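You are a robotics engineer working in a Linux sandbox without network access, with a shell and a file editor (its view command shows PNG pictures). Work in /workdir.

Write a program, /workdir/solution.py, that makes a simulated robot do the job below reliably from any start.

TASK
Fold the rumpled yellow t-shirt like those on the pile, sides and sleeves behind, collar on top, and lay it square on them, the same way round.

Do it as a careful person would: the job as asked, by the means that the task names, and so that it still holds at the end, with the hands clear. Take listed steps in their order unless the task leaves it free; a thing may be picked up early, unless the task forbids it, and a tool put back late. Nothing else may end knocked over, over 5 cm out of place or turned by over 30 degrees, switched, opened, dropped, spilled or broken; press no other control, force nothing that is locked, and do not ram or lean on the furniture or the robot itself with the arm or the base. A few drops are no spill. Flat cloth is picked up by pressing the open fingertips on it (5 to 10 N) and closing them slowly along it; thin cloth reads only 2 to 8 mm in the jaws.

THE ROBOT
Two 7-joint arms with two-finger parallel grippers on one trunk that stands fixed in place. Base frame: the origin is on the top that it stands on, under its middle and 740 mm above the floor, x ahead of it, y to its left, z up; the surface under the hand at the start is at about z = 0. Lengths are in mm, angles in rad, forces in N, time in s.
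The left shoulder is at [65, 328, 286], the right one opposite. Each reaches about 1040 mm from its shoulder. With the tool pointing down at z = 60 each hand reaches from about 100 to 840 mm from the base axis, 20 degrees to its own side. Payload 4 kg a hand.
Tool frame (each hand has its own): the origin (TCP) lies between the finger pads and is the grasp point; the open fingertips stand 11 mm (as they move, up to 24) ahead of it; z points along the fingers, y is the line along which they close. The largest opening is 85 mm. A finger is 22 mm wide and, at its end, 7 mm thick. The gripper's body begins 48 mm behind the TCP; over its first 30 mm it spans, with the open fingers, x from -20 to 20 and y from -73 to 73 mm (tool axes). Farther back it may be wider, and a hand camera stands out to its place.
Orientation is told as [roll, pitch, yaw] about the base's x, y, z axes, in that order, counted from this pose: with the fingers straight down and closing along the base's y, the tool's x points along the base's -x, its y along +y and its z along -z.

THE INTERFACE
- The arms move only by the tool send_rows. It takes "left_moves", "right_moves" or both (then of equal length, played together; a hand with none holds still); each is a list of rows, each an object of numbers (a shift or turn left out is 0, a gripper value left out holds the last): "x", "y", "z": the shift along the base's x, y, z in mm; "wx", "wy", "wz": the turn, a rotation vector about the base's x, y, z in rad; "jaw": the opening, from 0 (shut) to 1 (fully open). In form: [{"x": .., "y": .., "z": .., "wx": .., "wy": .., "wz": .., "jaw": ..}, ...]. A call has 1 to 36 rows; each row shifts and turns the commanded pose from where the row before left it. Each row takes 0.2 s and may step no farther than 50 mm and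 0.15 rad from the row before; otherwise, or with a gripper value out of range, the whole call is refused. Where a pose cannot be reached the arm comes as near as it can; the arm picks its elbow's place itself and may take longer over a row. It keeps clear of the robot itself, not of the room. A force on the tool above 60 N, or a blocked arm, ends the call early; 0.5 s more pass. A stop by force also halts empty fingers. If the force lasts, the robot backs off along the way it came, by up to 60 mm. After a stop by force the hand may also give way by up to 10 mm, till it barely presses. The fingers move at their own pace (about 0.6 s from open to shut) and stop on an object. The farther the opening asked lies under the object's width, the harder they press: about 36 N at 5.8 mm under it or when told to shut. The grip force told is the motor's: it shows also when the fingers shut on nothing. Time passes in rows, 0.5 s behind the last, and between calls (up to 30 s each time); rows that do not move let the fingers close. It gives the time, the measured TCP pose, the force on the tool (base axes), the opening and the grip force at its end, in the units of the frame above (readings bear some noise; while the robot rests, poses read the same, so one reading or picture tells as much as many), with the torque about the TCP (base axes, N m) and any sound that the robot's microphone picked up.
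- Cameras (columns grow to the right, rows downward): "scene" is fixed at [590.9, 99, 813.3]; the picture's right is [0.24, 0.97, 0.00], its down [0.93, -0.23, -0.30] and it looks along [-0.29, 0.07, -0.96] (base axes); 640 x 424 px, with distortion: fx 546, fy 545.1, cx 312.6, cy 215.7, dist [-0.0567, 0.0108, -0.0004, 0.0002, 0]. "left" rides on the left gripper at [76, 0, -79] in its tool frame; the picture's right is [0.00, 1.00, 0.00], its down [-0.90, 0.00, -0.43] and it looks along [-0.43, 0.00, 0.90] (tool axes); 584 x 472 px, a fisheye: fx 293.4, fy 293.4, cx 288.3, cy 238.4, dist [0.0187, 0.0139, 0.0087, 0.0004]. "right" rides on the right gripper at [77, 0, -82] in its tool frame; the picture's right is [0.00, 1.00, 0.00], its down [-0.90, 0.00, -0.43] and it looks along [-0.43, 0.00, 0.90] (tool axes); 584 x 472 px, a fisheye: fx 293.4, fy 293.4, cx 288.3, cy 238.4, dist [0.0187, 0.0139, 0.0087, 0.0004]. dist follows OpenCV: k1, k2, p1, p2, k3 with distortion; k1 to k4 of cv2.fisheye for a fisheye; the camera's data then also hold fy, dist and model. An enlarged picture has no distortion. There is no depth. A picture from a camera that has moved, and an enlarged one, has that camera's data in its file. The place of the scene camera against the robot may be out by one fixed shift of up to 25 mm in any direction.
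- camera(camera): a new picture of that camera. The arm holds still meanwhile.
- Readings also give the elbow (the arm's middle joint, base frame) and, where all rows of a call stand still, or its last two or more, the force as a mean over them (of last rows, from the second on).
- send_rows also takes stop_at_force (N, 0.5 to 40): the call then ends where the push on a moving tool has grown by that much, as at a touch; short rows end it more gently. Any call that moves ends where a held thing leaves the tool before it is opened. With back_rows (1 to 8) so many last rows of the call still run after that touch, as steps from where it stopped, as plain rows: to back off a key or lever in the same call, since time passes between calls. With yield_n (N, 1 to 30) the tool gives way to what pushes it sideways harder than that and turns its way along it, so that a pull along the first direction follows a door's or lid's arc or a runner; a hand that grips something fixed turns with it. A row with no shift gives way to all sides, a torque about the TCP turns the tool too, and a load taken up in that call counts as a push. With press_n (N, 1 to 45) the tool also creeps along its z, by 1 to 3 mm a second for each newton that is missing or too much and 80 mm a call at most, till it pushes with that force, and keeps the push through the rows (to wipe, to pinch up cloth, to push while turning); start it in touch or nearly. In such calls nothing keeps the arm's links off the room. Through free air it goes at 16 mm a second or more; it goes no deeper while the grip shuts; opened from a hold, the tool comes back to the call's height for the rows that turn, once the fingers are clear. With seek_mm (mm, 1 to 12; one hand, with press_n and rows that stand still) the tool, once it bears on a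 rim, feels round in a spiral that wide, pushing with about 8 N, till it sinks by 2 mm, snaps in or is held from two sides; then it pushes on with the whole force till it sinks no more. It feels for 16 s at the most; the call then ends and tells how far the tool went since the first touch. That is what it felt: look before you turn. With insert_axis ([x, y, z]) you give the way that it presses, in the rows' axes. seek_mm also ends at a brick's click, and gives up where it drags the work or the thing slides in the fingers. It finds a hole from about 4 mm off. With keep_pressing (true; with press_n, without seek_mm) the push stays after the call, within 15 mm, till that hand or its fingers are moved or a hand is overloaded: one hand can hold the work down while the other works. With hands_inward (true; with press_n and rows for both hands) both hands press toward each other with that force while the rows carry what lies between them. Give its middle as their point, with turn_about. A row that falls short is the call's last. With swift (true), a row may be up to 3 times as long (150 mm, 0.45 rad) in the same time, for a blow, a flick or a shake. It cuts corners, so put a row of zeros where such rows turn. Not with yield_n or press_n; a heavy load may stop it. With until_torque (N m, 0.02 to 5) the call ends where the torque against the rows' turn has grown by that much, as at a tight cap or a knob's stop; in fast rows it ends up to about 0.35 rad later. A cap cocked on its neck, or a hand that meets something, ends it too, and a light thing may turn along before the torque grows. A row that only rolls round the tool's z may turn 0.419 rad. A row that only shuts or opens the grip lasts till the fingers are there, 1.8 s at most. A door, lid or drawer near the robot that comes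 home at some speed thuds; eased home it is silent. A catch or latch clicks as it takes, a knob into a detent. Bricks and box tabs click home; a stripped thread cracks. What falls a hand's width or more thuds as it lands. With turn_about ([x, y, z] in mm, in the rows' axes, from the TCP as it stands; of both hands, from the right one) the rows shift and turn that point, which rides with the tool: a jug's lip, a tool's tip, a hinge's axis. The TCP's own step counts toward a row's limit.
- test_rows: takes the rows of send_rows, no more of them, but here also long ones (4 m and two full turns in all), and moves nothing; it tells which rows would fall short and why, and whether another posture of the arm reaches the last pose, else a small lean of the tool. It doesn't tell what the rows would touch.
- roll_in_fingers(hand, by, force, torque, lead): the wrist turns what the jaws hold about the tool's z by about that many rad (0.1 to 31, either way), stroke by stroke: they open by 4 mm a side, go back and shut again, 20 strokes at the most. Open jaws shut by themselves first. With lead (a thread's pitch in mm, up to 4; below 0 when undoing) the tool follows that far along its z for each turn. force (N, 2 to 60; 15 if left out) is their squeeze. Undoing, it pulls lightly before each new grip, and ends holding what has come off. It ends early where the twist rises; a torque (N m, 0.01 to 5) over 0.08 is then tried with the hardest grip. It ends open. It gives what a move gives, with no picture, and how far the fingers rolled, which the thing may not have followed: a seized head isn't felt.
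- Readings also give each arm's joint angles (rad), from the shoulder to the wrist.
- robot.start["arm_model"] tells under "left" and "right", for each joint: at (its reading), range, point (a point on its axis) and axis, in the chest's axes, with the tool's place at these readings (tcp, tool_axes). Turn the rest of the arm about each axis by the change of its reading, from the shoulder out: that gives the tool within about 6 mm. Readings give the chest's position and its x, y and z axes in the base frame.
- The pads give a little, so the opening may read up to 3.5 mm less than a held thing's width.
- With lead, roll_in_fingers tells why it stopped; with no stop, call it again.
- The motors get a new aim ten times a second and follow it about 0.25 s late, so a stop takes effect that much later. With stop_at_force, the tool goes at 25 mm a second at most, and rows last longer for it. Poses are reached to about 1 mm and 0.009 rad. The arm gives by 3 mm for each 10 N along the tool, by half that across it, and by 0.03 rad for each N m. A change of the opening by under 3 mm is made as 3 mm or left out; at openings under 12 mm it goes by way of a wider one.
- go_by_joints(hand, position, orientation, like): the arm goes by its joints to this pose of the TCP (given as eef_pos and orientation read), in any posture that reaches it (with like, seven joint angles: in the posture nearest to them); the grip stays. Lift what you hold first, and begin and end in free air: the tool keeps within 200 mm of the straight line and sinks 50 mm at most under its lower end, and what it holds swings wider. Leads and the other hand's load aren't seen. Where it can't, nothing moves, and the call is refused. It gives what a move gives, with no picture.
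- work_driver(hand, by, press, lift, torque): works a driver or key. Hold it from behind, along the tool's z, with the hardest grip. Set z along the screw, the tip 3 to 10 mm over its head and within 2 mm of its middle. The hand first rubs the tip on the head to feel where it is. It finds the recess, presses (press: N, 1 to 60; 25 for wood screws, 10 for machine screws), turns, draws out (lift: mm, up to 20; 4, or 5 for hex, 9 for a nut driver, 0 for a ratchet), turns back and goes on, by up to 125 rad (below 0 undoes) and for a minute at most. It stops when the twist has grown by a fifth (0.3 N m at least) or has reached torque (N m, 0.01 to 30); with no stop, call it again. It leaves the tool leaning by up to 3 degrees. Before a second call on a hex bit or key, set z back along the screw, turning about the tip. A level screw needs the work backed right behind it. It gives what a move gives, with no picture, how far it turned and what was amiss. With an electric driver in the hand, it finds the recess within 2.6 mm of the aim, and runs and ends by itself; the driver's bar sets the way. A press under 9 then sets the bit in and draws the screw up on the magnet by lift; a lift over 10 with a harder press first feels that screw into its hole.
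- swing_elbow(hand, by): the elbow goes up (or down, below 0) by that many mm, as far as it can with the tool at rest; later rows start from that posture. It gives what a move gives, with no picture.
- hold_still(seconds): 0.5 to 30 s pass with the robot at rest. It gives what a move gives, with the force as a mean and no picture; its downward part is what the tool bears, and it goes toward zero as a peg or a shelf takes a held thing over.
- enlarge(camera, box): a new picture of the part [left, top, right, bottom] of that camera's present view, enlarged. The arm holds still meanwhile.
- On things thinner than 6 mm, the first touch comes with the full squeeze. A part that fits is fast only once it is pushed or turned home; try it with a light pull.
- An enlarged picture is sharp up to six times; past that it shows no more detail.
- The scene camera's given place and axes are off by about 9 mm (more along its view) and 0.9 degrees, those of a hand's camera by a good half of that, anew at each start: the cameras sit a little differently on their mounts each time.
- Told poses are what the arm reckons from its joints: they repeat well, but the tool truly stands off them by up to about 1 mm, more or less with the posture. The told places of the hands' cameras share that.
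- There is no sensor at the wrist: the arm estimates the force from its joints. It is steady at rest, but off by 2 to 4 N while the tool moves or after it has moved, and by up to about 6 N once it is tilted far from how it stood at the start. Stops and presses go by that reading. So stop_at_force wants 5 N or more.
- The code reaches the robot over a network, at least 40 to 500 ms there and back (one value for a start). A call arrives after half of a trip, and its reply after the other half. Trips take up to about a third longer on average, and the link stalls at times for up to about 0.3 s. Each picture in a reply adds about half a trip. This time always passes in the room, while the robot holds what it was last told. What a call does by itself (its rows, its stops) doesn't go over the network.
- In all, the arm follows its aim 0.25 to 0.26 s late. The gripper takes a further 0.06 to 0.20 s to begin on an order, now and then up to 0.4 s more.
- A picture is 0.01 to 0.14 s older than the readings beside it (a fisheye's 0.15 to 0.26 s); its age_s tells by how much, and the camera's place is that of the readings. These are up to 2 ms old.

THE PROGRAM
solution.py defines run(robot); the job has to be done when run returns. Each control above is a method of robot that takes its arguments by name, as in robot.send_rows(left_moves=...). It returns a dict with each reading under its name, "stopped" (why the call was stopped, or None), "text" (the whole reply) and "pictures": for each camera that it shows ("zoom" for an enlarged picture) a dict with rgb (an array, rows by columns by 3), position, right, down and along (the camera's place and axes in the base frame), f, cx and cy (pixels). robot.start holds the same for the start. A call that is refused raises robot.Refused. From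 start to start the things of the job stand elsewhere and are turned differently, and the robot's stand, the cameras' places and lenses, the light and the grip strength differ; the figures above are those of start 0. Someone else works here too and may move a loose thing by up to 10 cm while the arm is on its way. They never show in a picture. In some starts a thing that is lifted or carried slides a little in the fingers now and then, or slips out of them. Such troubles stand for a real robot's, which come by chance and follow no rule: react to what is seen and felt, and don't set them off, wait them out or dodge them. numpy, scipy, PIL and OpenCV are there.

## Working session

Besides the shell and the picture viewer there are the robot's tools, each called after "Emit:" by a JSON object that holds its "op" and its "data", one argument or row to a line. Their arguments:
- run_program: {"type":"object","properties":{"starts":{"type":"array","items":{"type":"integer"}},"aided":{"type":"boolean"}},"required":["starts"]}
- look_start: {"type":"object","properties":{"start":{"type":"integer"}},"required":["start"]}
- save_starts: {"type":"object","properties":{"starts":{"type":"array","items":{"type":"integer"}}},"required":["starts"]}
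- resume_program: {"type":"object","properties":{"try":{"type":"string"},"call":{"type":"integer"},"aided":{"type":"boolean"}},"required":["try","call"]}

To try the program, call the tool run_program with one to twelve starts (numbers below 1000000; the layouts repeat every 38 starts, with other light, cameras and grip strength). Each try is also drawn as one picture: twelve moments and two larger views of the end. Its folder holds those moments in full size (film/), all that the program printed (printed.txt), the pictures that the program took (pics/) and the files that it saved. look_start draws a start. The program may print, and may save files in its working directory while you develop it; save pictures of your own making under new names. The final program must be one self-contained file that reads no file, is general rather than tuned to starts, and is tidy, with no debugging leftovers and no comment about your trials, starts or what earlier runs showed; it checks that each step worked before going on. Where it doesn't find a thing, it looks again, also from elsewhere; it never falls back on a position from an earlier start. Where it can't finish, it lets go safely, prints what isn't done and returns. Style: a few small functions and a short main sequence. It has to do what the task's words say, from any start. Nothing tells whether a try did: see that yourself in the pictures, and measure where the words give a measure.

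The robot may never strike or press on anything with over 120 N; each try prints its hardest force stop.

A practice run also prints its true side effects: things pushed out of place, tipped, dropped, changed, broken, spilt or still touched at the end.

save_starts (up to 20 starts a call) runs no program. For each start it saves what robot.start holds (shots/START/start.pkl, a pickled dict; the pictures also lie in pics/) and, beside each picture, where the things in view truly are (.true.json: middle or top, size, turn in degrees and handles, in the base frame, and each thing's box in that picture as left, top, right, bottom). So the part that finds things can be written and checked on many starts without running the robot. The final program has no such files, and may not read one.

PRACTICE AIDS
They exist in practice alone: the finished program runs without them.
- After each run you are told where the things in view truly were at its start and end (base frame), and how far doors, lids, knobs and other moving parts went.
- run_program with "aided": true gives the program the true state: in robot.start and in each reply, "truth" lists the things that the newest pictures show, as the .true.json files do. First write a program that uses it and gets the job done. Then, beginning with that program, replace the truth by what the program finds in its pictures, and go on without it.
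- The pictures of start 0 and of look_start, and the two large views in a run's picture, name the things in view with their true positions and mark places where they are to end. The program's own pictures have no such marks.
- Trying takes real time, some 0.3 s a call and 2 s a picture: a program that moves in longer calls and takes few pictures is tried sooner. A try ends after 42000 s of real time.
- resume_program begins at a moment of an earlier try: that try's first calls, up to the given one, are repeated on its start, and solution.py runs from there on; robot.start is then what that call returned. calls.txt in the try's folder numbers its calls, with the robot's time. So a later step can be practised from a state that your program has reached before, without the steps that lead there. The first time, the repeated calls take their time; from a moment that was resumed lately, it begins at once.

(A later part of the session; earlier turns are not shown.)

```bash
cd /workdir/dev; cat p4_plan.py
```

```text
# ---------------------------------------------------------------- where to work

SIDES = np.array([-1.0, 1.0])
OUTWARD = np.outer(SIDES, [0, 1])
BITE = 36
NIP = 14
TAB = 42
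INSET = 34


class Bench:
    """The table, the pile, and the site at which the shirt is best spread out and folded."""

    def __init__(self, arms, room, pile):
        self.arms, self.room_map, self.pile = arms, room, pile
        arms.pile = pile
        self.half, self.long = 0.85 * pile.width, 1.92 * pile.long
        self.site = self.best_place(self.flat_room, self.folding_cost)

    def check_pile(self, shirt):
        """Look at the pile again, unless the shirt hides it; if it has been moved, choose a new site."""
        before = self.pile
        if before.distance(GRID[shirt.mask]).min() > 0:
            self.pile = self.arms.pile = Pile(self.arms, before.middle, self.room_map > 0)
        if length(self.pile.middle - before.middle) > 20:
            self.site = self.best_place(self.flat_room, self.folding_cost)

    def room(self, points):
        cells = np.clip(((points - ORIGIN) / CELL).astype(int), 0, np.array(SHAPE) - 1)
        return self.room_map[cells[..., 0], cells[..., 1]]

    def clear(self, points):
        """Whether cloth at these points can be pinched, away from the table's edge and the pile."""
        return (self.room(points) > 15) & (self.pile.distance(points) > 38)

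    def floor(self, points):
        """The height of what cloth lies on at these points."""
        return np.where(self.pile.distance(points) < 25, self.pile.top + 6, 0)

    def crowding(self, place, shape, edge_give, pile_give):
        """How badly a shape, given by its left half in shirt sizes, lies over the table's edge or on other things."""
        half = np.array(shape) * [self.long, self.half]
        points = turned(np.vstack([half, half * [1, -1]]), place[..., 2:]) + place[..., None, :2]
        things = np.vstack([self.arms.posts, self.pile.middle])
        box = np.array([half[:, 0].max() / 2, self.half])
        gaps = np.minimum((abs(turned(things - place[..., None, :2], -place[..., 2:]) - box * [1, 0]) - box).max(-1),
                          length(points[..., None, :] - things).min(-2))
        return (excess(25 - self.room(points), np.tile(edge_give, 2)).sum(-1)
                + excess(60 - self.pile.distance(points), np.tile(pile_give, 2)).max(-1) + excess(80 - gaps.min(-1), 15))

    def flat_room(self, place):
        shape = [[0, 0], [0, 1], [0.2, 1], [0.4, 1], [0.6, 1], [0.68, 1.25], [0.76, 1.4], [0.88, 1], [1, 0.35]]
        return self.crowding(place, shape, [30, 15, 40, 40, 25, 9, 70, 70, 110], [8, 8, 12, 15, 15, 25, 25, 15, 15])

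    def hem_room(self, place):
        shape = [[0, 0], [0, 1.2], [0.2, 1.1], [0.35, 1], [0.45, 1.4], [0.6, 1.4], [0.6, 0.6], [0.6, 0]]
        return self.crowding(place, shape, [30, 12, 40, 50, 110, 130, 50, 14], [15] * 8)

    def best_place(self, room, cost):
        """Search for the place of the hem and the collar's direction with the least crowding and cost."""
        chance = np.random.default_rng(0)
        places = chance.uniform([80, -500, -np.pi], [850, 500, np.pi], (30000, 3))
        to_shoulders = [length(places[:, :2] - arm.foot) for arm in self.arms.arm.values()]
        places = places[np.argsort(room(places) + excess(np.max(to_shoulders, 0) - 720, 50), kind='stable')[:1000]]
        for spread in (50, 25, 12, 6):
            places = places[np.argsort(room(places) + cost(places))[:12]]
            places = np.vstack([places, chance.normal(np.repeat(places, 20, 0), [spread, spread, spread / 250])])
        total = room(places) + cost(places)
        log('place', places[np.argmin(total)] * [1, 1, 57.3], 'room', float(room(places)[np.argmin(total)]), 'total', float(total.min()))  #D
        return places[np.argmin(total)]

    def open_track(self, start, width, place):
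        """The track that lays the shirt, held by its sleeves in the frame start, with its hem at a place."""
        run = CFG.get('run', 0.5) * self.long
        return carrying(OUTWARD * width / 2, OUTWARD, start, ahead(place, run), shirt_lay(0.7 * self.long, run, 0, 65))[..., 1:, :, :]

    def hem_track(self, start, place, width=None):
        """The track that takes the hem's corners, with the frame start between them, and lays the shirt at a place."""
        grips = OUTWARD * (self.half - 0.7 * NIP if width is None else width / 2)
        return carrying(grips, OUTWARD + [1, 0], ahead(start, 0, np.pi), ahead(place, NIP, np.pi),
                        shirt_lay(self.long - 6, self.long - 6, CFG.get('tilt', 0.2)))

    def packet_track(self, fold, size, face_up=False):
        """The track that takes the packet by its fold, at that frame, and lays it face up on the pile."""
        long, width = size
        tab, depth = CFG.get('tab', TAB), CFG.get('depth', 14)
        grips = OUTWARD * (width / 2 - INSET)
        end = ahead(np.r_[self.pile.middle, heading(-self.pile.up)], long / 2 - tab + CFG.get('shift', 22))
        return carrying(grips, grips * 0 + [-1, 0], ahead(fold, depth, np.pi * face_up), end, packet_lay(long - tab, self.pile.top))

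    def folding_cost(self, place, parts=False):
        """How awkward all steps from laying the shirt out to stacking it are at a place."""
        line = self.pile.width / 2
        steps = [self.hem_track(place, place)[..., :3:-1, :, :]]
        for side in SIDES:
            grips = np.array([[30, self.half - BITE], [0.66 * self.long, 1.05 * self.half]]) * [1, side]
            steps.append(placed(folding(grips, grips * [1, -1] + [0, 2 * line * side], grips * 0 + [0, 1], 10, 4), place))
        grips = OUTWARD * (line - INSET) + [BITE, 0]
        steps.append(placed(folding(grips, grips + [0.76 * self.long, 0], grips * 0 + [1, 0], 18, 4), place))
        steps.append(self.packet_track(ahead(place, self.long - self.pile.long), (self.pile.long, 2 * line)))
        if parts: return [awkward(self.arms, step) for step in steps]  #D
        return sum(awkward(self.arms, step) for step in steps)

    def best_spreading(self, cost):
        """The best place at which to lay the shirt down with its hem free, given what laying it there costs."""
        return self.best_place(self.hem_room, lambda place: cost(place) + self.regrip_cost(place))

    def regrip_cost(self, place):
        """How awkward it is to take the shirt on to the site from a place, if its hem lands a little to either side."""
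        places = [ahead(ahead(ahead(place, -20, np.pi / 2), side), 0, -np.pi / 2) for side in (-30, 30)]
        return sum(awkward(self.arms, self.hem_track(start, self.site)[..., :5, :, :]) for start in places) / 2
```

```bash
cd /workdir/dev; cat p5_steps.py
```

```text
# ---------------------------------------------------------------- handling cloth

def pinch(bench, paths, outs, jaw, steady):
    """Press the open fingers on the cloth's edge and close them. When steady, the inner finger stays put."""
    arms = bench.arms

    def opened(share, lift=0):
        aims = {}
        for (hand, path), out in zip(paths.items(), outs):
            closing = left_of(toward(path[0, 3]))
            slide = steady * 42 * jaw * share * closing * np.sign(closing @ out)
            aims[hand] = path[0] + [*slide, lift + bench.floor(path[0, :2]), 0, 0, 0, jaw * share]
        return aims
    arms.straighten()
    if not (arms.travel(opened(1, 100)) and arms.move(opened(1))):
        raise Missed('the hands did not get to the cloth')
    arms.move(*map(opened, [1] * 5 + list(np.linspace(1, 0, 12 if steady else 5)[1:])), press_n=7)
    if not all(map(arms.holds, paths)):
        raise Missed('a pinch missed the cloth')


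def check_hold(arms, hands):
    if not all(map(arms.holds, hands)):
        raise Trouble('the cloth slipped from the fingers')


def follow(arms, paths, step=46):
    """Take the held cloth along the paths, leaving out a station that an arm can't get to."""
    stations = [dict(zip(paths, aims)) for aims in zip(*paths.values())][1:]
    while stations and not arms.move(*stations, step=step) and not arms.now['stopped']:
        gaps = [sum(length(aim[:3] - arms.at(h)[:3]) for h, aim in station.items()) for station in stations]
        stations = stations[np.argmin(gaps) + 1:]
    check_hold(arms, paths)
    if arms.now['stopped']:
        raise Trouble(arms.now['stopped'])


def let_go(arms, hands, stroke=None):
    """Open the fingers a little and draw them out, by a stroke that smooths the cloth or else the way they point, then up."""
    back = {h: 40 * arms.turn(h).apply([0, 0, 1]) if stroke is None else stroke for h in hands}
    arms.move(*({h: arms.at(h, share * back[h], jaw=0.33) for h in hands} for share in (0, 1)))
    arms.move({h: arms.at(h, [0, 15 * arms.arm[h].side, 90]) for h in hands})


def put_down(bench):
    """Let go after trouble. Cloth that hangs from a hand is first laid on the table, away from its edges."""
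    arms = bench.arms
    for hand, other in (HANDS, HANDS[::-1]):
        if arms.holds(hand) and (arms.at(hand)[2] > 140 or bench.room(arms.at(hand)[:2]) < 0):
            let_go(arms, [other])
            start, end = (ahead(bench.site, share * bench.long)[:2] for share in (0.15, 0.5))
            arms.travel({hand: pose(start, 440, np.pi)})
            arms.move({hand: pose(end, 60, np.pi)})
    let_go(arms, HANDS)


def shift_cloth(bench, track, jaw=0.55, steady=False, step=46, stroke=None, foresight=0):
    """Pinch at the start of a track, follow it and let go. With foresight, the hands
    pinch with that share of the sideways lean that they need in the end, so as not to twist the cloth."""
    paths = easiest(bench.arms, track)
    for path, across in zip(paths.values(), toward(track[..., 3].T)):
        lean = foresight * np.clip(path[-1, 4:6] @ across[-1], -0.8, 0.8)
        path[:4, 4:6] += lean * across[:4]
        path[0, 2] += 8 * abs(lean)
    log('track', __import__('inspect').stack()[1].function, float(awkward(bench.arms, track)), *[f'{h}: {np.round(p[0], 2).tolist()} -> {np.round(p[-1], 2).tolist()}' for h, p in paths.items()])  #D
    pinch(bench, paths, toward(track[0, :, 3] - np.pi / 2), jaw, steady)
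    if CFG.get('probe') and step == 30: return probed(bench, paths, stroke)  #D
    follow(bench.arms, paths, step)
    let_go(bench.arms, paths, stroke)


def frame_between(grips):
    """The frame midway between two grips, with the second on its left."""
    return np.r_[grips.mean(0), heading(grips[1] - grips[0]) - np.pi / 2]


# ---------------------------------------------------------------- spreading the shirt out

def edge_grip(bench, shirt, side, line, upper, slope):
    """A grip on the upper or lower half, in the shirt's frame, where it lies beyond a line; and its outward direction."""
    along, beyond = shirt.rim[:, 0], side * shirt.rim[:, 1] - line
    free = bench.clear(shirt.outline) & (beyond > CFG.get('least', 11)) & (along > 28)
    free &= along > 0.5 * bench.long if upper else along < 0.45 * bench.long
    if not free.any():
        return None
    best = np.argmax(np.where(free, beyond + slope * along * (beyond[free].max() > BITE), -np.inf))
    out = unit([0, side] + upper * bends(shirt.rim)[1][best])
    return shirt.rim[best] - min(BITE - 3, beyond[best] + 6) * out, out


def far_corners(bench, shirt, third=False):
    """Grips at the two corners of the outline that lie farthest apart, and their outward directions.
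    With third, the corner farthest off the line between them takes the place of the one nearer to it."""
    rim = shirt.outline
    found = corners(rim)
    found = found[(bench.room(rim[found]) > 0) & (abs(bench.pile.distance(rim[found])) > 30)]
    if len(found) < 2:
        raise Trouble('the shirt shows no corners')
    gaps = length(rim[found, None] - rim[None, found])
    pair = found[list(np.unravel_index(np.argmax(gaps), gaps.shape))]
    if third:
        other = found[np.argmax(abs((rim[found] - rim[pair[0]]) @ left_of(rim[pair[1]] - rim[pair[0]])))]
        pair[np.argmin(length(rim[pair] - rim[other]))] = other
    outs = bends(rim)[1][pair]
    return rim[pair] - BITE * outs, outs


def sleeves(bench, shirt):
    """Grips at both sleeves and their outward directions; at far corners where a sleeve can't be got at."""
    rim = shirt.rim
    free = bench.clear(shirt.outline) & (rim[:, 0] > 110)
    tips = [np.argmax(np.where(free, side * rim[:, 1] + 0.2 * rim[:, 0], -np.inf)) for side in SIDES]
    if np.ptp(rim[tips, 1]) < 1.7 * bench.half:
        return far_corners(bench, shirt)
    outs = unit(OUTWARD + bends(rim)[1][tips])
    return shirt.point(rim[tips] - BITE * outs), turned(outs, shirt.place[2])


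def hold_up(arms, span, **options):
    """Hold the shirt up in front of the robot, with the hands that far apart."""
    arms.move({h: pose([450, arm.side * span / 2], 376, np.pi) for h, arm in arms.arm.items()}, **options)
    check_hold(arms, HANDS)


def open_out(bench, shirt, grips, outs, turn_over=None):
    """Lift the shirt by two grips, draw it taut and lay it down, so that the hem lies free."""
    arms = bench.arms
    wide = grips.mean(0) + unit(grips - grips.mean(0)) * max(length(grips[1] - grips[0]) / 2, 130)
    paths = easiest(arms, pose([grips, grips, wide], [[PINCH_HEIGHT], [106], [106]], heading(outs) + np.pi / 2))
    log('tips', grips, outs, *paths, turn_over)  #D
    pinch(bench, paths, outs, 0.55, True)
    follow(arms, {h: path[:2] for h, path in paths.items()})
    arms.move({h: path[2] for h, path in paths.items()}, stop_at_force=10)
    check_hold(arms, HANDS)
    if arms.span() < 200:
        raise Trouble('the hands hold too little of the shirt between them')
    way = 0 if turn_over is None else int((list(paths)[0] == 'right') != turn_over)
    hold_up(arms, arms.span())
    hold_up(arms, 500, stop_at_force=6)
    if (h := CFG.pop('slip', None)): arms.move({h: arms.at(h, jaw=0.5)}); check_hold(arms, HANDS)  #D
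    width = arms.span() - 25
    hold_up(arms, width)

    def laying(place):
        return ways(arms, bench.open_track(np.array([450, 0, np.pi * (1 - way)]), width, place))[way]
    place = bench.best_spreading(lambda place: laying(place)[1])
    follow(arms, laying(place)[0])
    let_go(arms, HANDS)
    shirt.see(ahead(place, 0.35 * bench.long)[:2])


def take_off(bench, shirt):
    """Lift the shirt off the pile by its shoulders, so that it falls open, and lay it on the table."""
    pile = bench.pile
    start = np.r_[pile.middle + pile.up * 0.3 * pile.long, heading(pile.up)]
    run = 0.5 * bench.long

    def track(place, turn):
        return carrying(OUTWARD * 68, OUTWARD * 0 + [1, 0], ahead(start, 0, turn), ahead(place, run), shirt_lay(0.92 * bench.long, run, 0, 40))
    place = bench.best_place(bench.hem_room, lambda place: np.minimum(*(awkward(bench.arms, track(place, t)) for t in (0, np.pi))))
    shift_cloth(bench, min((track(place, t) for t in (0, np.pi)), key=lambda t: awkward(bench.arms, t)))
    shirt.see(place[:2])


def lay_out(bench, shirt):
    """Take the hem's corners and lay the shirt at the site; tells whether the hands can do that from here."""
    bench.check_pile(shirt)
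    arms, rim = bench.arms, shirt.rim
    tips = rim[[np.argmax(np.where(rim[:, 0] < 100, side * rim[:, 1] - rim[:, 0], -np.inf)) for side in SIDES]]
    grips = shirt.point(tips - NIP * unit(OUTWARD - [1, 0]))
    track = bench.hem_track(frame_between(grips), bench.site, length(grips[1] - grips[0]) + CFG.get('taut', 4))
    log('hemcost', float(awkward(arms, track)))  #D
    if awkward(arms, track) > awkward(arms, bench.hem_track(bench.site, bench.site)) + 25:
        return False
    shift_cloth(bench, track)
    shirt.see(ahead(bench.site, 0.45 * bench.long)[:2])
    return True


def shoulders(bench, shirt):
    """How far from the hem the shoulders lie; it is reckoned where they hang over the table's edge."""
    if bench.room(shirt.point([[shirt.ends(y)[1], y] for y in (-55, 55)])).max() < 12:
        return 1.03 * bench.long
    return shirt.rim[:, 0].max()


def spread(bench, shirt):
    """Get the shirt to lie flat and face down at the site, changing the grips where the same ones don't help."""
    at_site = False
    for attempt in range(CFG.get('tries', 16)):
        fill = shirt.find_hem(2 * bench.half, bench.room)
        face_up = at_site and shirt.shows_print()
        square = fill > 0.9 and abs(np.ptp(shirt.edges(90)) / bench.half - 2) < 0.12 and not face_up
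        if at_site and square and shoulders(bench, shirt) > 0.95 * bench.long:
            return
        try:
            if attempt == CFG.get('scramble'): square = fill = 0; open_out(bench, shirt, *far_corners(bench, shirt, True)); continue  #D
            at_site = square and lay_out(bench, shirt)
            if bench.pile.distance(shirt.middle) < -30:
                take_off(bench, shirt)
            elif face_up or not at_site and fill > 0.86 and attempt % 4 < 3:
                open_out(bench, shirt, *sleeves(bench, shirt), face_up)
            elif not at_site:
                open_out(bench, shirt, *far_corners(bench, shirt, attempt > 0 and attempt % 2 == 0))
        except Trouble as why:
            log('TROUBLE', why)  #D
            at_site = False
            put_down(bench)
            shirt.see()
    raise Trouble('the shirt does not come to lie flat')


# ---------------------------------------------------------------- folding and stacking

BODY = np.arange(40.0, 221, 20)


def fold(bench, shirt, grips, ends, outs, land, stroke, pull=0.0):
    """Fold the cloth from grips over to ends, both in the shirt's frame, and stroke on over it by a length and a rise.
    With a pull, a higher arch first draws the shirt back by that much."""
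    track = folding(grips, ends, outs, land)
    if pull:
        track[0, :, 0] += pull
        track[2, :, 0] -= CFG.get('slack', 15)
        track[2, :, 2] = length(ends - grips) / 2
        track, shirt.place = np.delete(track, 1, 0), ahead(shirt.place, -pull)
    onward = turned(unit((ends - grips).sum(0)), shirt.place[2])
    shift_cloth(bench, placed(track, shirt.place), steady=True, stroke=np.r_[stroke[0] * onward, stroke[1]])


def fold_side(bench, shirt, side, levels=BODY):
    """Fold one side with its sleeve on to the back, and tuck in what still sticks out."""
    line, other = bench.pile.width / 2 + CFG.get('line', 2), int(side < 0)
    before = np.array([shirt.edges(level)[other] for level in levels])
    for _ in range(3):
        edge = np.clip(np.median([side * shirt.edges(level)[1 - other] for level in levels]), line, line + 8)
        found = [g for upper in (False, True) if (g := edge_grip(bench, shirt, side, edge, upper, 0.5 * upper - 0.2))]
        if not found:
            return
        grips, outs = np.array(found).swapaxes(0, 1)
        crease = line - np.interp(grips[:, 0] / bench.long, [0.1, 0.7], CFG.get('bulge', [3, 0]))
        ends = np.column_stack([grips[:, 0], side * np.minimum(2 * crease - side * grips[:, 1], side * grips[:, 1] - 25)])
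        land = np.where((grips[:, 0] < 0.45 * bench.long) & (levels is BODY), 10, CFG.get('sland', 20))
        log('side', side, grips, ends)  #D
        try:
            fold(bench, shirt, grips, ends, outs, land, CFG.get('sstroke', (36, 16)))
        except Trouble as why:
            log('TROUBLE', why)  #D
            let_go(bench.arms, HANDS)
        shirt.see()
        shirt.align(levels, [shirt.edges(level)[other] for level in levels] - before)
        log('edges', [shirt.edges(v).round().tolist() for v in (15, 60, 120, 200, 270, 330, 380)], shirt.ends(0), shirt.rim[:, 1].min(), shirt.rim[:, 1].max())  #D


def centre(bench, shirt):
    """Set the frame's x on the flat shirt's middle line, through the body and, where it shows, the neck."""
    shirt.align(BODY, [shirt.edges(level).mean() for level in BODY])
    rim = shirt.rim
    if shoulders(bench, shirt) == rim[:, 0].max():
        neck = rim[[np.argmax(np.where(abs(rim[:, 1] - 55 * side) < 40, rim[:, 0], 0)) for side in SIDES]].mean(0)
        log('neck', neck)  #D
        shirt.align([*BODY, *[neck[0]] * 5], [*0 * BODY, *[neck[1]] * 5])


def fold_sides(bench, shirt):
    """Fold both sides in, so that the shirt is as wide as the pile."""
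    centre(bench, shirt)
    log('flat', shirt.place * [1, 1, 57.3], shirt.edges(120), shirt.ends(0), shirt.rim[:, 0].max())  #D
    for side in SIDES:
        fold_side(bench, shirt, side)
    too_wide = np.ptp([shirt.edges(level) for level in BODY], axis=1) - bench.pile.width
    if too_wide.max() > 35 or too_wide[-1] < -25:
        raise Trouble('the sides did not fold to the width of the pile')


def fold_half(bench, shirt):
    """Fold the hem up to the shoulders, so that the shirt is as long as the pile."""
    levels = np.linspace(40, min(shirt.ends(0)[1] - 50, 340), 12)
    shirt.align(levels, np.clip([shirt.edges(level) for level in levels], -110, 110).mean(1))
    across = SIDES * (bench.pile.width / 2 - CFG.get('hinset', INSET))
    grips = np.array([[shirt.ends(y)[0] + BITE, y] for y in across])
    top = shoulders(bench, shirt)
    crease = top - bench.pile.long
    pull = next((p for p in range(0, 200, 10) if bench.room(shirt.point([[top - 12 - p, y] for y in across])).min() > 0), 200)
    ends = np.column_stack([[2 * crease - BITE - CFG.get('loss', 28)] * 2, across])
    log('half', shirt.place * [1, 1, 57.3], grips, ends, float(pull))  #D
    fold(bench, shirt, grips, ends, np.array([[-1.0, 0]] * 2), CFG.get('land', 26), CFG.get('stroke', (50, 10)), pull)
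    shirt.see(shirt.point([crease + bench.pile.long / 2, 0]), 10)
    shirt.place = ahead(shirt.place, shirt.ends(0)[0])
    log('packet', shirt.rim.min(0), shirt.rim.max(0), [shirt.ends(v).round().tolist() for v in (-70, 0, 70)])  #D
    for side in SIDES:
        fold_side(bench, shirt, side, BODY / 2)
    if np.any(abs(np.ptp(shirt.rim, axis=0) - [bench.pile.long, bench.pile.width + 10]) > 35):
        raise Trouble('the shirt did not fold to the size of the pile')


def stack(bench, shirt):
    """Take the packet by its fold and lay it face up on the pile."""
    bench.check_pile(shirt)
    on_pile = bench.pile.distance(shirt.middle) < 0
    across = np.arange(-60, 61, 15)
    slope, crease = np.polyfit(across, [shirt.ends(y)[0] for y in across], 1)
    long = bench.pile.long if on_pile else shirt.rim[:, 0].max() - crease
    right, left = np.median([shirt.edges(crease + share * long) for share in (0.15, 0.3, 0.45, 0.6, 0.75)], 0)
    start = np.r_[shirt.point([crease, (right + left) / 2]), shirt.place[2] - np.arctan(slope) / 2]
    track = bench.packet_track(start, (long, left - right), on_pile)
    log('carry', float(awkward(bench.arms, track[1:])), float(slope), long, left - right)  #D
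    if awkward(bench.arms, track[1:]) > 50:
        raise OutOfReach('the folded shirt is not on the pile, which the two hands cannot reach together')
    shift_cloth(bench, track, CFG.get('pjaw', 0.5), step=30, stroke=np.r_[-CFG.get('away', (45, 8))[0] * bench.pile.up, CFG.get('away', (45, 8))[1]], foresight=CFG.get('match', 0.6))


def inspect(bench, shirt):
    """Look at the stacked shirt; tells by how much its worst edge is off the pile's."""
    pile = bench.pile
    shirt.see(pile.middle, pile.top + np.array([4, 26]))
    shirt.place = np.r_[pile.middle, heading(pile.up)]
    sides = np.median([shirt.edges(level) for level in range(-70, 61, 10)], 0)
    ends = np.array([np.median([shirt.ends(y)[0] for y in (-60, 0, 60)]), shirt.rim[:, 0].max()])
    low = turned(outline(patch(shirt.pics, YELLOW, pile.top + 8)) - pile.middle, -heading(pile.up))
    loose = max(side * (np.percentile(low[(side * low[:, 1] > 50) & (abs(low[:, 0]) < 90), 1], [50 + 50 * side, 50 + 10 * side]) @ [1, -1]) for side in SIDES)
    fill = area(shirt.mask) / np.prod(cv2.minAreaRect(shirt.rim.astype('f4'))[1])
    log('end', sides, ends, 'loose', float(loose), 'fill', float(fill)); truth('end', bench.arms.seen)  #D
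    end_pictures(bench.arms, pile)  #D
    if abs(np.ptp(sides) - pile.width) > 28 or loose > 18 or fill < 0.83 or CFG.pop('redo', 0):
        raise Trouble('the shirt on the pile is not neat')
    return max(*abs(sides - SIDES * pile.width / 2), *abs(ends - SIDES * pile.long / 2)) + CFG.pop('relay', 0)


def persist(step, bench, shirt):
    """Do a step; after a pinch that missed, look again and repeat it."""
    for _ in range(2):
        with suppress(Missed):
            return step(bench, shirt)
        log('MISSED')  #D
        let_go(bench.arms, HANDS)
        shirt.see(z=4 + bench.floor(shirt.middle))
    step(bench, shirt)


def fold_and_stack(bench, shirt):
    """The whole job, from however the shirt lies."""
    shirt.see()
    spread(bench, shirt)
    fold_sides(bench, shirt)
    persist(fold_half, bench, shirt)
    for _ in range(3):
        persist(stack, bench, shirt)
        if inspect(bench, shirt) < 24:
            return
    raise Trouble('the shirt does not lie square on the pile')


def survey(arms):
    """Find the shirt, the pile and the table's edges."""
    arms.camera_error = dict.fromkeys(HANDS, np.zeros(6))
    shirt = Shirt(arms)
    turned_pics = [pic for hand in HANDS for pic in look_turned(arms, hand, shirt.middle)]
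    pics = [pic for spot in SURVEY for pic in look(arms, spot)]
    arms.camera_error = camera_errors(turned_pics + pics)
    pics = [corrected(pic, arms.camera_error[pic['hand']]) for pic in pics]
    room = table_room(pics, arms.posts)
    seen = patch(pics, PILE, 30, room > 0)
    bench = Bench(arms, room, Pile(arms, GRID[seen].mean(0) if seen.any() else SURVEY[0], room > 0))
    log('costs', np.array(bench.folding_cost(bench.site, True))); show_bench(bench, pics)  #D
    return bench, shirt


def run(robot):
    configure(robot)  #D
    if 'resume' in CFG: return resumed(robot)  #D
    arms = Arms(robot)
    arms.unwind()
    bench = None
    for _ in range(CFG.get('rounds', 3)):
        try:
            if not bench:
                bench, shirt = survey(arms)
            fold_and_stack(bench, shirt)
            arms.travel({})
            return
        except (Trouble, robot.Refused) as why:
            log('TROUBLE', why)  #D
            trouble = why
            if bench:
                put_down(bench)
        except OutOfReach as why:
            trouble = why
            break
        except Exception:  #D
            return log('CRASH', __import__('traceback').format_exc())  #D
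    arms.travel({})
    print('Not done:', trouble)
```

```bash
cd /workdir; for d in runs/033_*; do echo $d lifts $(grep -c '^tips' $d/log.txt) $(grep '^print' $d/log.txt | tr '\n' ' ' | cut -c1-100); done; cat tmp/mock.py; cat tmp/bn.py; cat dev/rs.py; cat tmp/ends.py; cat dev/ed.py
```

```text
runs/033_start1 lifts 8 print 0.0
runs/033_start2 lifts 47 print 1480.0
runs/033_start24 lifts 1 print 0.0
runs/033_start40 lifts 1 print 0.0
runs/033_start43 lifts 37 print 240.0 print 1384.0 print 144.0 print 1504.0 print 1612.0 print 40.0
runs/033_start52 lifts 1 print 0.0
runs/033_start56 lifts 12 print 92.0
runs/033_start58 lifts 1 print 8.0
runs/033_start60 lifts 1 print 0.0
runs/033_start63 lifts 1 print 0.0
runs/033_start75 lifts 1 print 0.0
runs/033_start94 lifts 1 print 0.0
# ideal robot + scripted shirt outlines, to catch errors in the steps
import sys,pickle,numpy as np,cv2,os
sys.path.insert(0,'/workdir/tmp'); os.chdir('/workdir/tmp')
src=''.join(open('/workdir/dev/'+f).read() for f in ('p1_vision.py','p0_debug.py','p2_motion.py','p3_look.py','p4_plan.py','p5_steps.py'))
exec(src)
def log(*a):
    if not str(a[0]).startswith('  '): print(*[np.round(x,2).tolist() if isinstance(x,(np.ndarray,float)) else x for x in a])
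def show(*a,**k): pass
show_bench=end_pictures=show
def variant(r): return 0
import plan
class Robot:
    class Refused(Exception): pass
    def __init__(s,n):
        s.start=pickle.load(open(f'/workdir/shots/{n}/start.pkl','rb')); s.r=dict(s.start); s.r['stopped']=None; s.r['text']=''; s.n=0
    def go_by_joints(s,hand,position,orientation,like): s.r=dict(s.r); s.r[hand+'_eef_pos']=position; s.r[hand+'_orientation']=orientation; return s.r
    def send_rows(s,**k):
        s.r=dict(s.r); s.r['stopped']=None
        for h in HANDS:
            rows=k.get(h+'_moves',[])
            if 'stop_at_force' in k: rows=rows[:len(rows)//2]; s.r['stopped']='force'
            for w in rows:
                assert np.linalg.norm([w['x'],w['y'],w['z']])<=50 and np.linalg.norm([w['wx'],w['wy'],w['wz']])<=.15 and 0<=w['jaw']<=1,w
                s.r[h+'_eef_pos']=(np.array(s.r[h+'_eef_pos'])+[w['x'],w['y'],w['z']]).tolist()
                s.r[h+'_orientation']=(Rotation.from_rotvec([w['wx'],w['wy'],w['wz']])*Rotation.from_euler('xyz',s.r[h+'_orientation'])).as_euler('xyz').tolist()
                s.r[h+'_gripper_width']=max(3,85*w['jaw']); s.n+=1
        return s.r
    def camera(s,camera): return {'pictures':s.start['pictures']}
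def poly(P): return cv2.fillPoly(np.zeros(SHAPE,'u1'),[((P-ORIGIN)/CELL)[:,::-1].astype('i4')],1)>0
H=np.array([[0,158],[262,158],[270,205],[330,195],[385,160],[428,60],[412,0.]]); FULL=np.vstack([H,(H*[1,-1])[::-1]])
n=int(sys.argv[1]); key=[k for k,v in plan.lay.items() if v==n][0]; room,pl=plan.world(*key); d=plan.L[n]
state={'P':None}
def find(arms,kind,spot,z,within=True):
    look(arms,np.array(spot,float)); return [None],poly(state['P'])&(room>0)
_Pile=Pile
def Pile(*p):
    q=_Pile.__new__(_Pile); q.__dict__.update(pl.__dict__); return q
def calibrate(*a): pass
def patch(p,kind,z,w=True): return pl.distance(GRID)<0 if kind==PILE else poly(state['P'])
def table_room(*a): return room
_up=[True]*int(os.environ.get('UP',0)); Shirt.shows_print=lambda s,z=4: bool(_up and _up.pop())
t=d['tips']; e=left_of(unit(t[1]-t[0]))*70; state['P']=np.array([t[0],t.mean(0)+e,t[1],t.mean(0)-e])
_see=Shirt.see; last={}
_ot,_ht=Bench.open_track,Bench.hem_track
def see(s,spot=None,z=4):
    import inspect; fr=inspect.stack()[1]; f=fr.function; v=fr.frame.f_locals
    W=lambda P,p:turned(P,p[2])+p[:2]
    if f=='open_out': state['P']=W(np.minimum(FULL,[275,999]),v['place'])
    if f=='take_off': state['P']=W(np.minimum(FULL,[275,999]),v['place'])
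    if f=='lay_out': state['L']=FULL.copy(); state['pl']=v['bench'].site
    if f=='fold_side': state['L'][:,1]=v['side']*np.minimum(v['side']*state['L'][:,1],92)
    if f=='fold_half': state['L'][:,0]=np.maximum(state['L'][:,0],206)
    if f=='inspect': state['pl']=np.r_[pl.middle-pl.up*317,heading(pl.up)]
    if f in('lay_out','fold_side','fold_half','inspect'): state['P']=W(state['L'],state['pl'])
    s.arms.seen={}; _see(s,spot,z)
Shirt.see=see
CFG.update(eval(os.environ.get('CFG','{}'))); r=Robot(n); run(r); print('rows',r.n)
import pickle,sys,types
exec(''.join(open('/workdir/dev/'+f).read() for f in ('p1_vision.py','p0_debug.py','p2_motion.py','p3_look.py','p4_plan.py','p5_steps.py')))
log=lambda *a: print('   ',*[np.round(x,1).tolist() if not isinstance(x,str) else x for x in a])
B=pickle.load(open('benches.pkl','rb'))
def bench(n):
    d=B[n]; arms=Arms(types.SimpleNamespace(start=d['start'])); p=Pile.__new__(Pile); p.middle=np.array(d['pile'][0]); p.width,p.long,p.top=185,224,38; p.up=toward(np.radians(d['pile'][4]))
    return Bench(arms,d['room'].astype(float),p)
def pic(b,places):
    im=np.where(b.room_map[...,None]>0,(110,150,200),(90,90,90)).astype('u1'); im[b.pile.distance(GRID)<0]=(80,200,80)
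    for q in b.arms.posts: cv2.circle(im,tuple(((q-ORIGIN)/CELL)[::-1].astype(int).tolist()),25,(255,255,255),-1)
    h=np.array([[0,158],[262,158],[270,205],[385,160],[428,60],[412,0.]])
    for pl,h,col in [(b.site,h,(255,0,0))]+[(p,np.array([[-10,158],[170,158],[170,w/2+30],[250,w/2+30.]]),c) for p,w,c in places]:
        h=turned(np.vstack([h,(h*[1,-1])[::-1]]),pl[2])+pl[:2]; cv2.polylines(im,[((h-ORIGIN)/CELL)[:,::-1].astype('i4')],True,col,2)
    return im[100:620,150:700][::-1,::-1]
import sys,pickle,re,numpy as np
# rs.py 016_start12 "dict(...)" -> solution.py that resumes at the carry
run=sys.argv[1]; cfg=eval(sys.argv[2]); L=open(f'/workdir/runs/{run}/log.txt').read().split('\n')
num=lambda k:[float(x) for x in re.findall(r'-?\d+\.?\d*',[l for l in L if l.startswith(k)][-1])]
d=pickle.load(open(f"/workdir/shots/{run.split('start')[1]}/start.pkl",'rb'))
import json
st=json.loads(json.dumps({k:d[k] for k in ('arm_model','chest position')},default=lambda a:a.tolist()))
cfg['resume']=dict(start=st,left=num('calib left')[:2],right=num('calib right')[:2],pile=num('pile'),half=num('half')[:3])
src=''.join(open('/workdir/dev/'+f).read() for f in ('p1_vision.py','p0_debug.py','p2_motion.py','p3_look.py','p4_plan.py','p5_steps.py'))
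src+=f"\n\ndef configure(robot):\n    CFG.update({cfg}); log('cfg', {eval(sys.argv[2])})\n"
open('/workdir/solution.py','w').write(src)
import sys,re,json,glob,numpy as np,pickle
# ends.py RUN : true end state in the pile's frame
run=sys.argv[1]
PY={}
for d in sorted(glob.glob(f'/workdir/runs/{run}_start*'),key=lambda d:int(d.split('start')[1])):
    L=open(d+'/log.txt').read(); s=int(d.split('start')[1])
    m=re.findall(r'TRUE end name=yellow t-shirt centre=(\[.*?\]) corners=(\[\[.*?\]\]) top_z=(\S+) own_corners=.*? lies_open=(\S+) neck=(\[.*?\])',L)
    cfg=re.findall(r'^cfg (.*)',L,re.M)
    if not m: print(s,'no end',re.findall(r'^(?:TROUBLE|CRASH).*',L,re.M)); continue
    c,k,tz,op,n=(np.array(eval(x)) for x in m[-1])
    p=re.findall(r'^pile (\[.*?\]) \S+ \S+ (\S+) (\S+)',L,re.M)[-1]; mid=np.array(eval(p[0])); a=np.radians(float(p[2]))
    R=np.array([[np.cos(a),np.sin(a)],[-np.sin(a),np.cos(a)]])
    k2=(k[:,:2]-mid)@R.T; k2=k2[np.lexsort((k2[:,1]>0,k2[:,0]>0))]
    print(s,cfg[-1] if cfg else '','fold',k2[:2].round().astype(int).tolist(),'collar',k2[2:].round().astype(int).tolist(),'neck',((n[:2]-mid)@R.T).round(),'z',c[2],'top',tz,'open',op,'| seen',re.findall(r'^end (.*)',L,re.M)[-1])
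def sub(f,a,b,new):
    s=open(f).read(); i=s.index(a); j=s.index(b,i) if b else len(s); open(f,'w').write(s[:i]+new+s[j:])
def rep(f,a,b):
    s=open(f).read(); assert s.count(a)==1,(f,a,s.count(a)); open(f,'w').write(s.replace(a,b))
```

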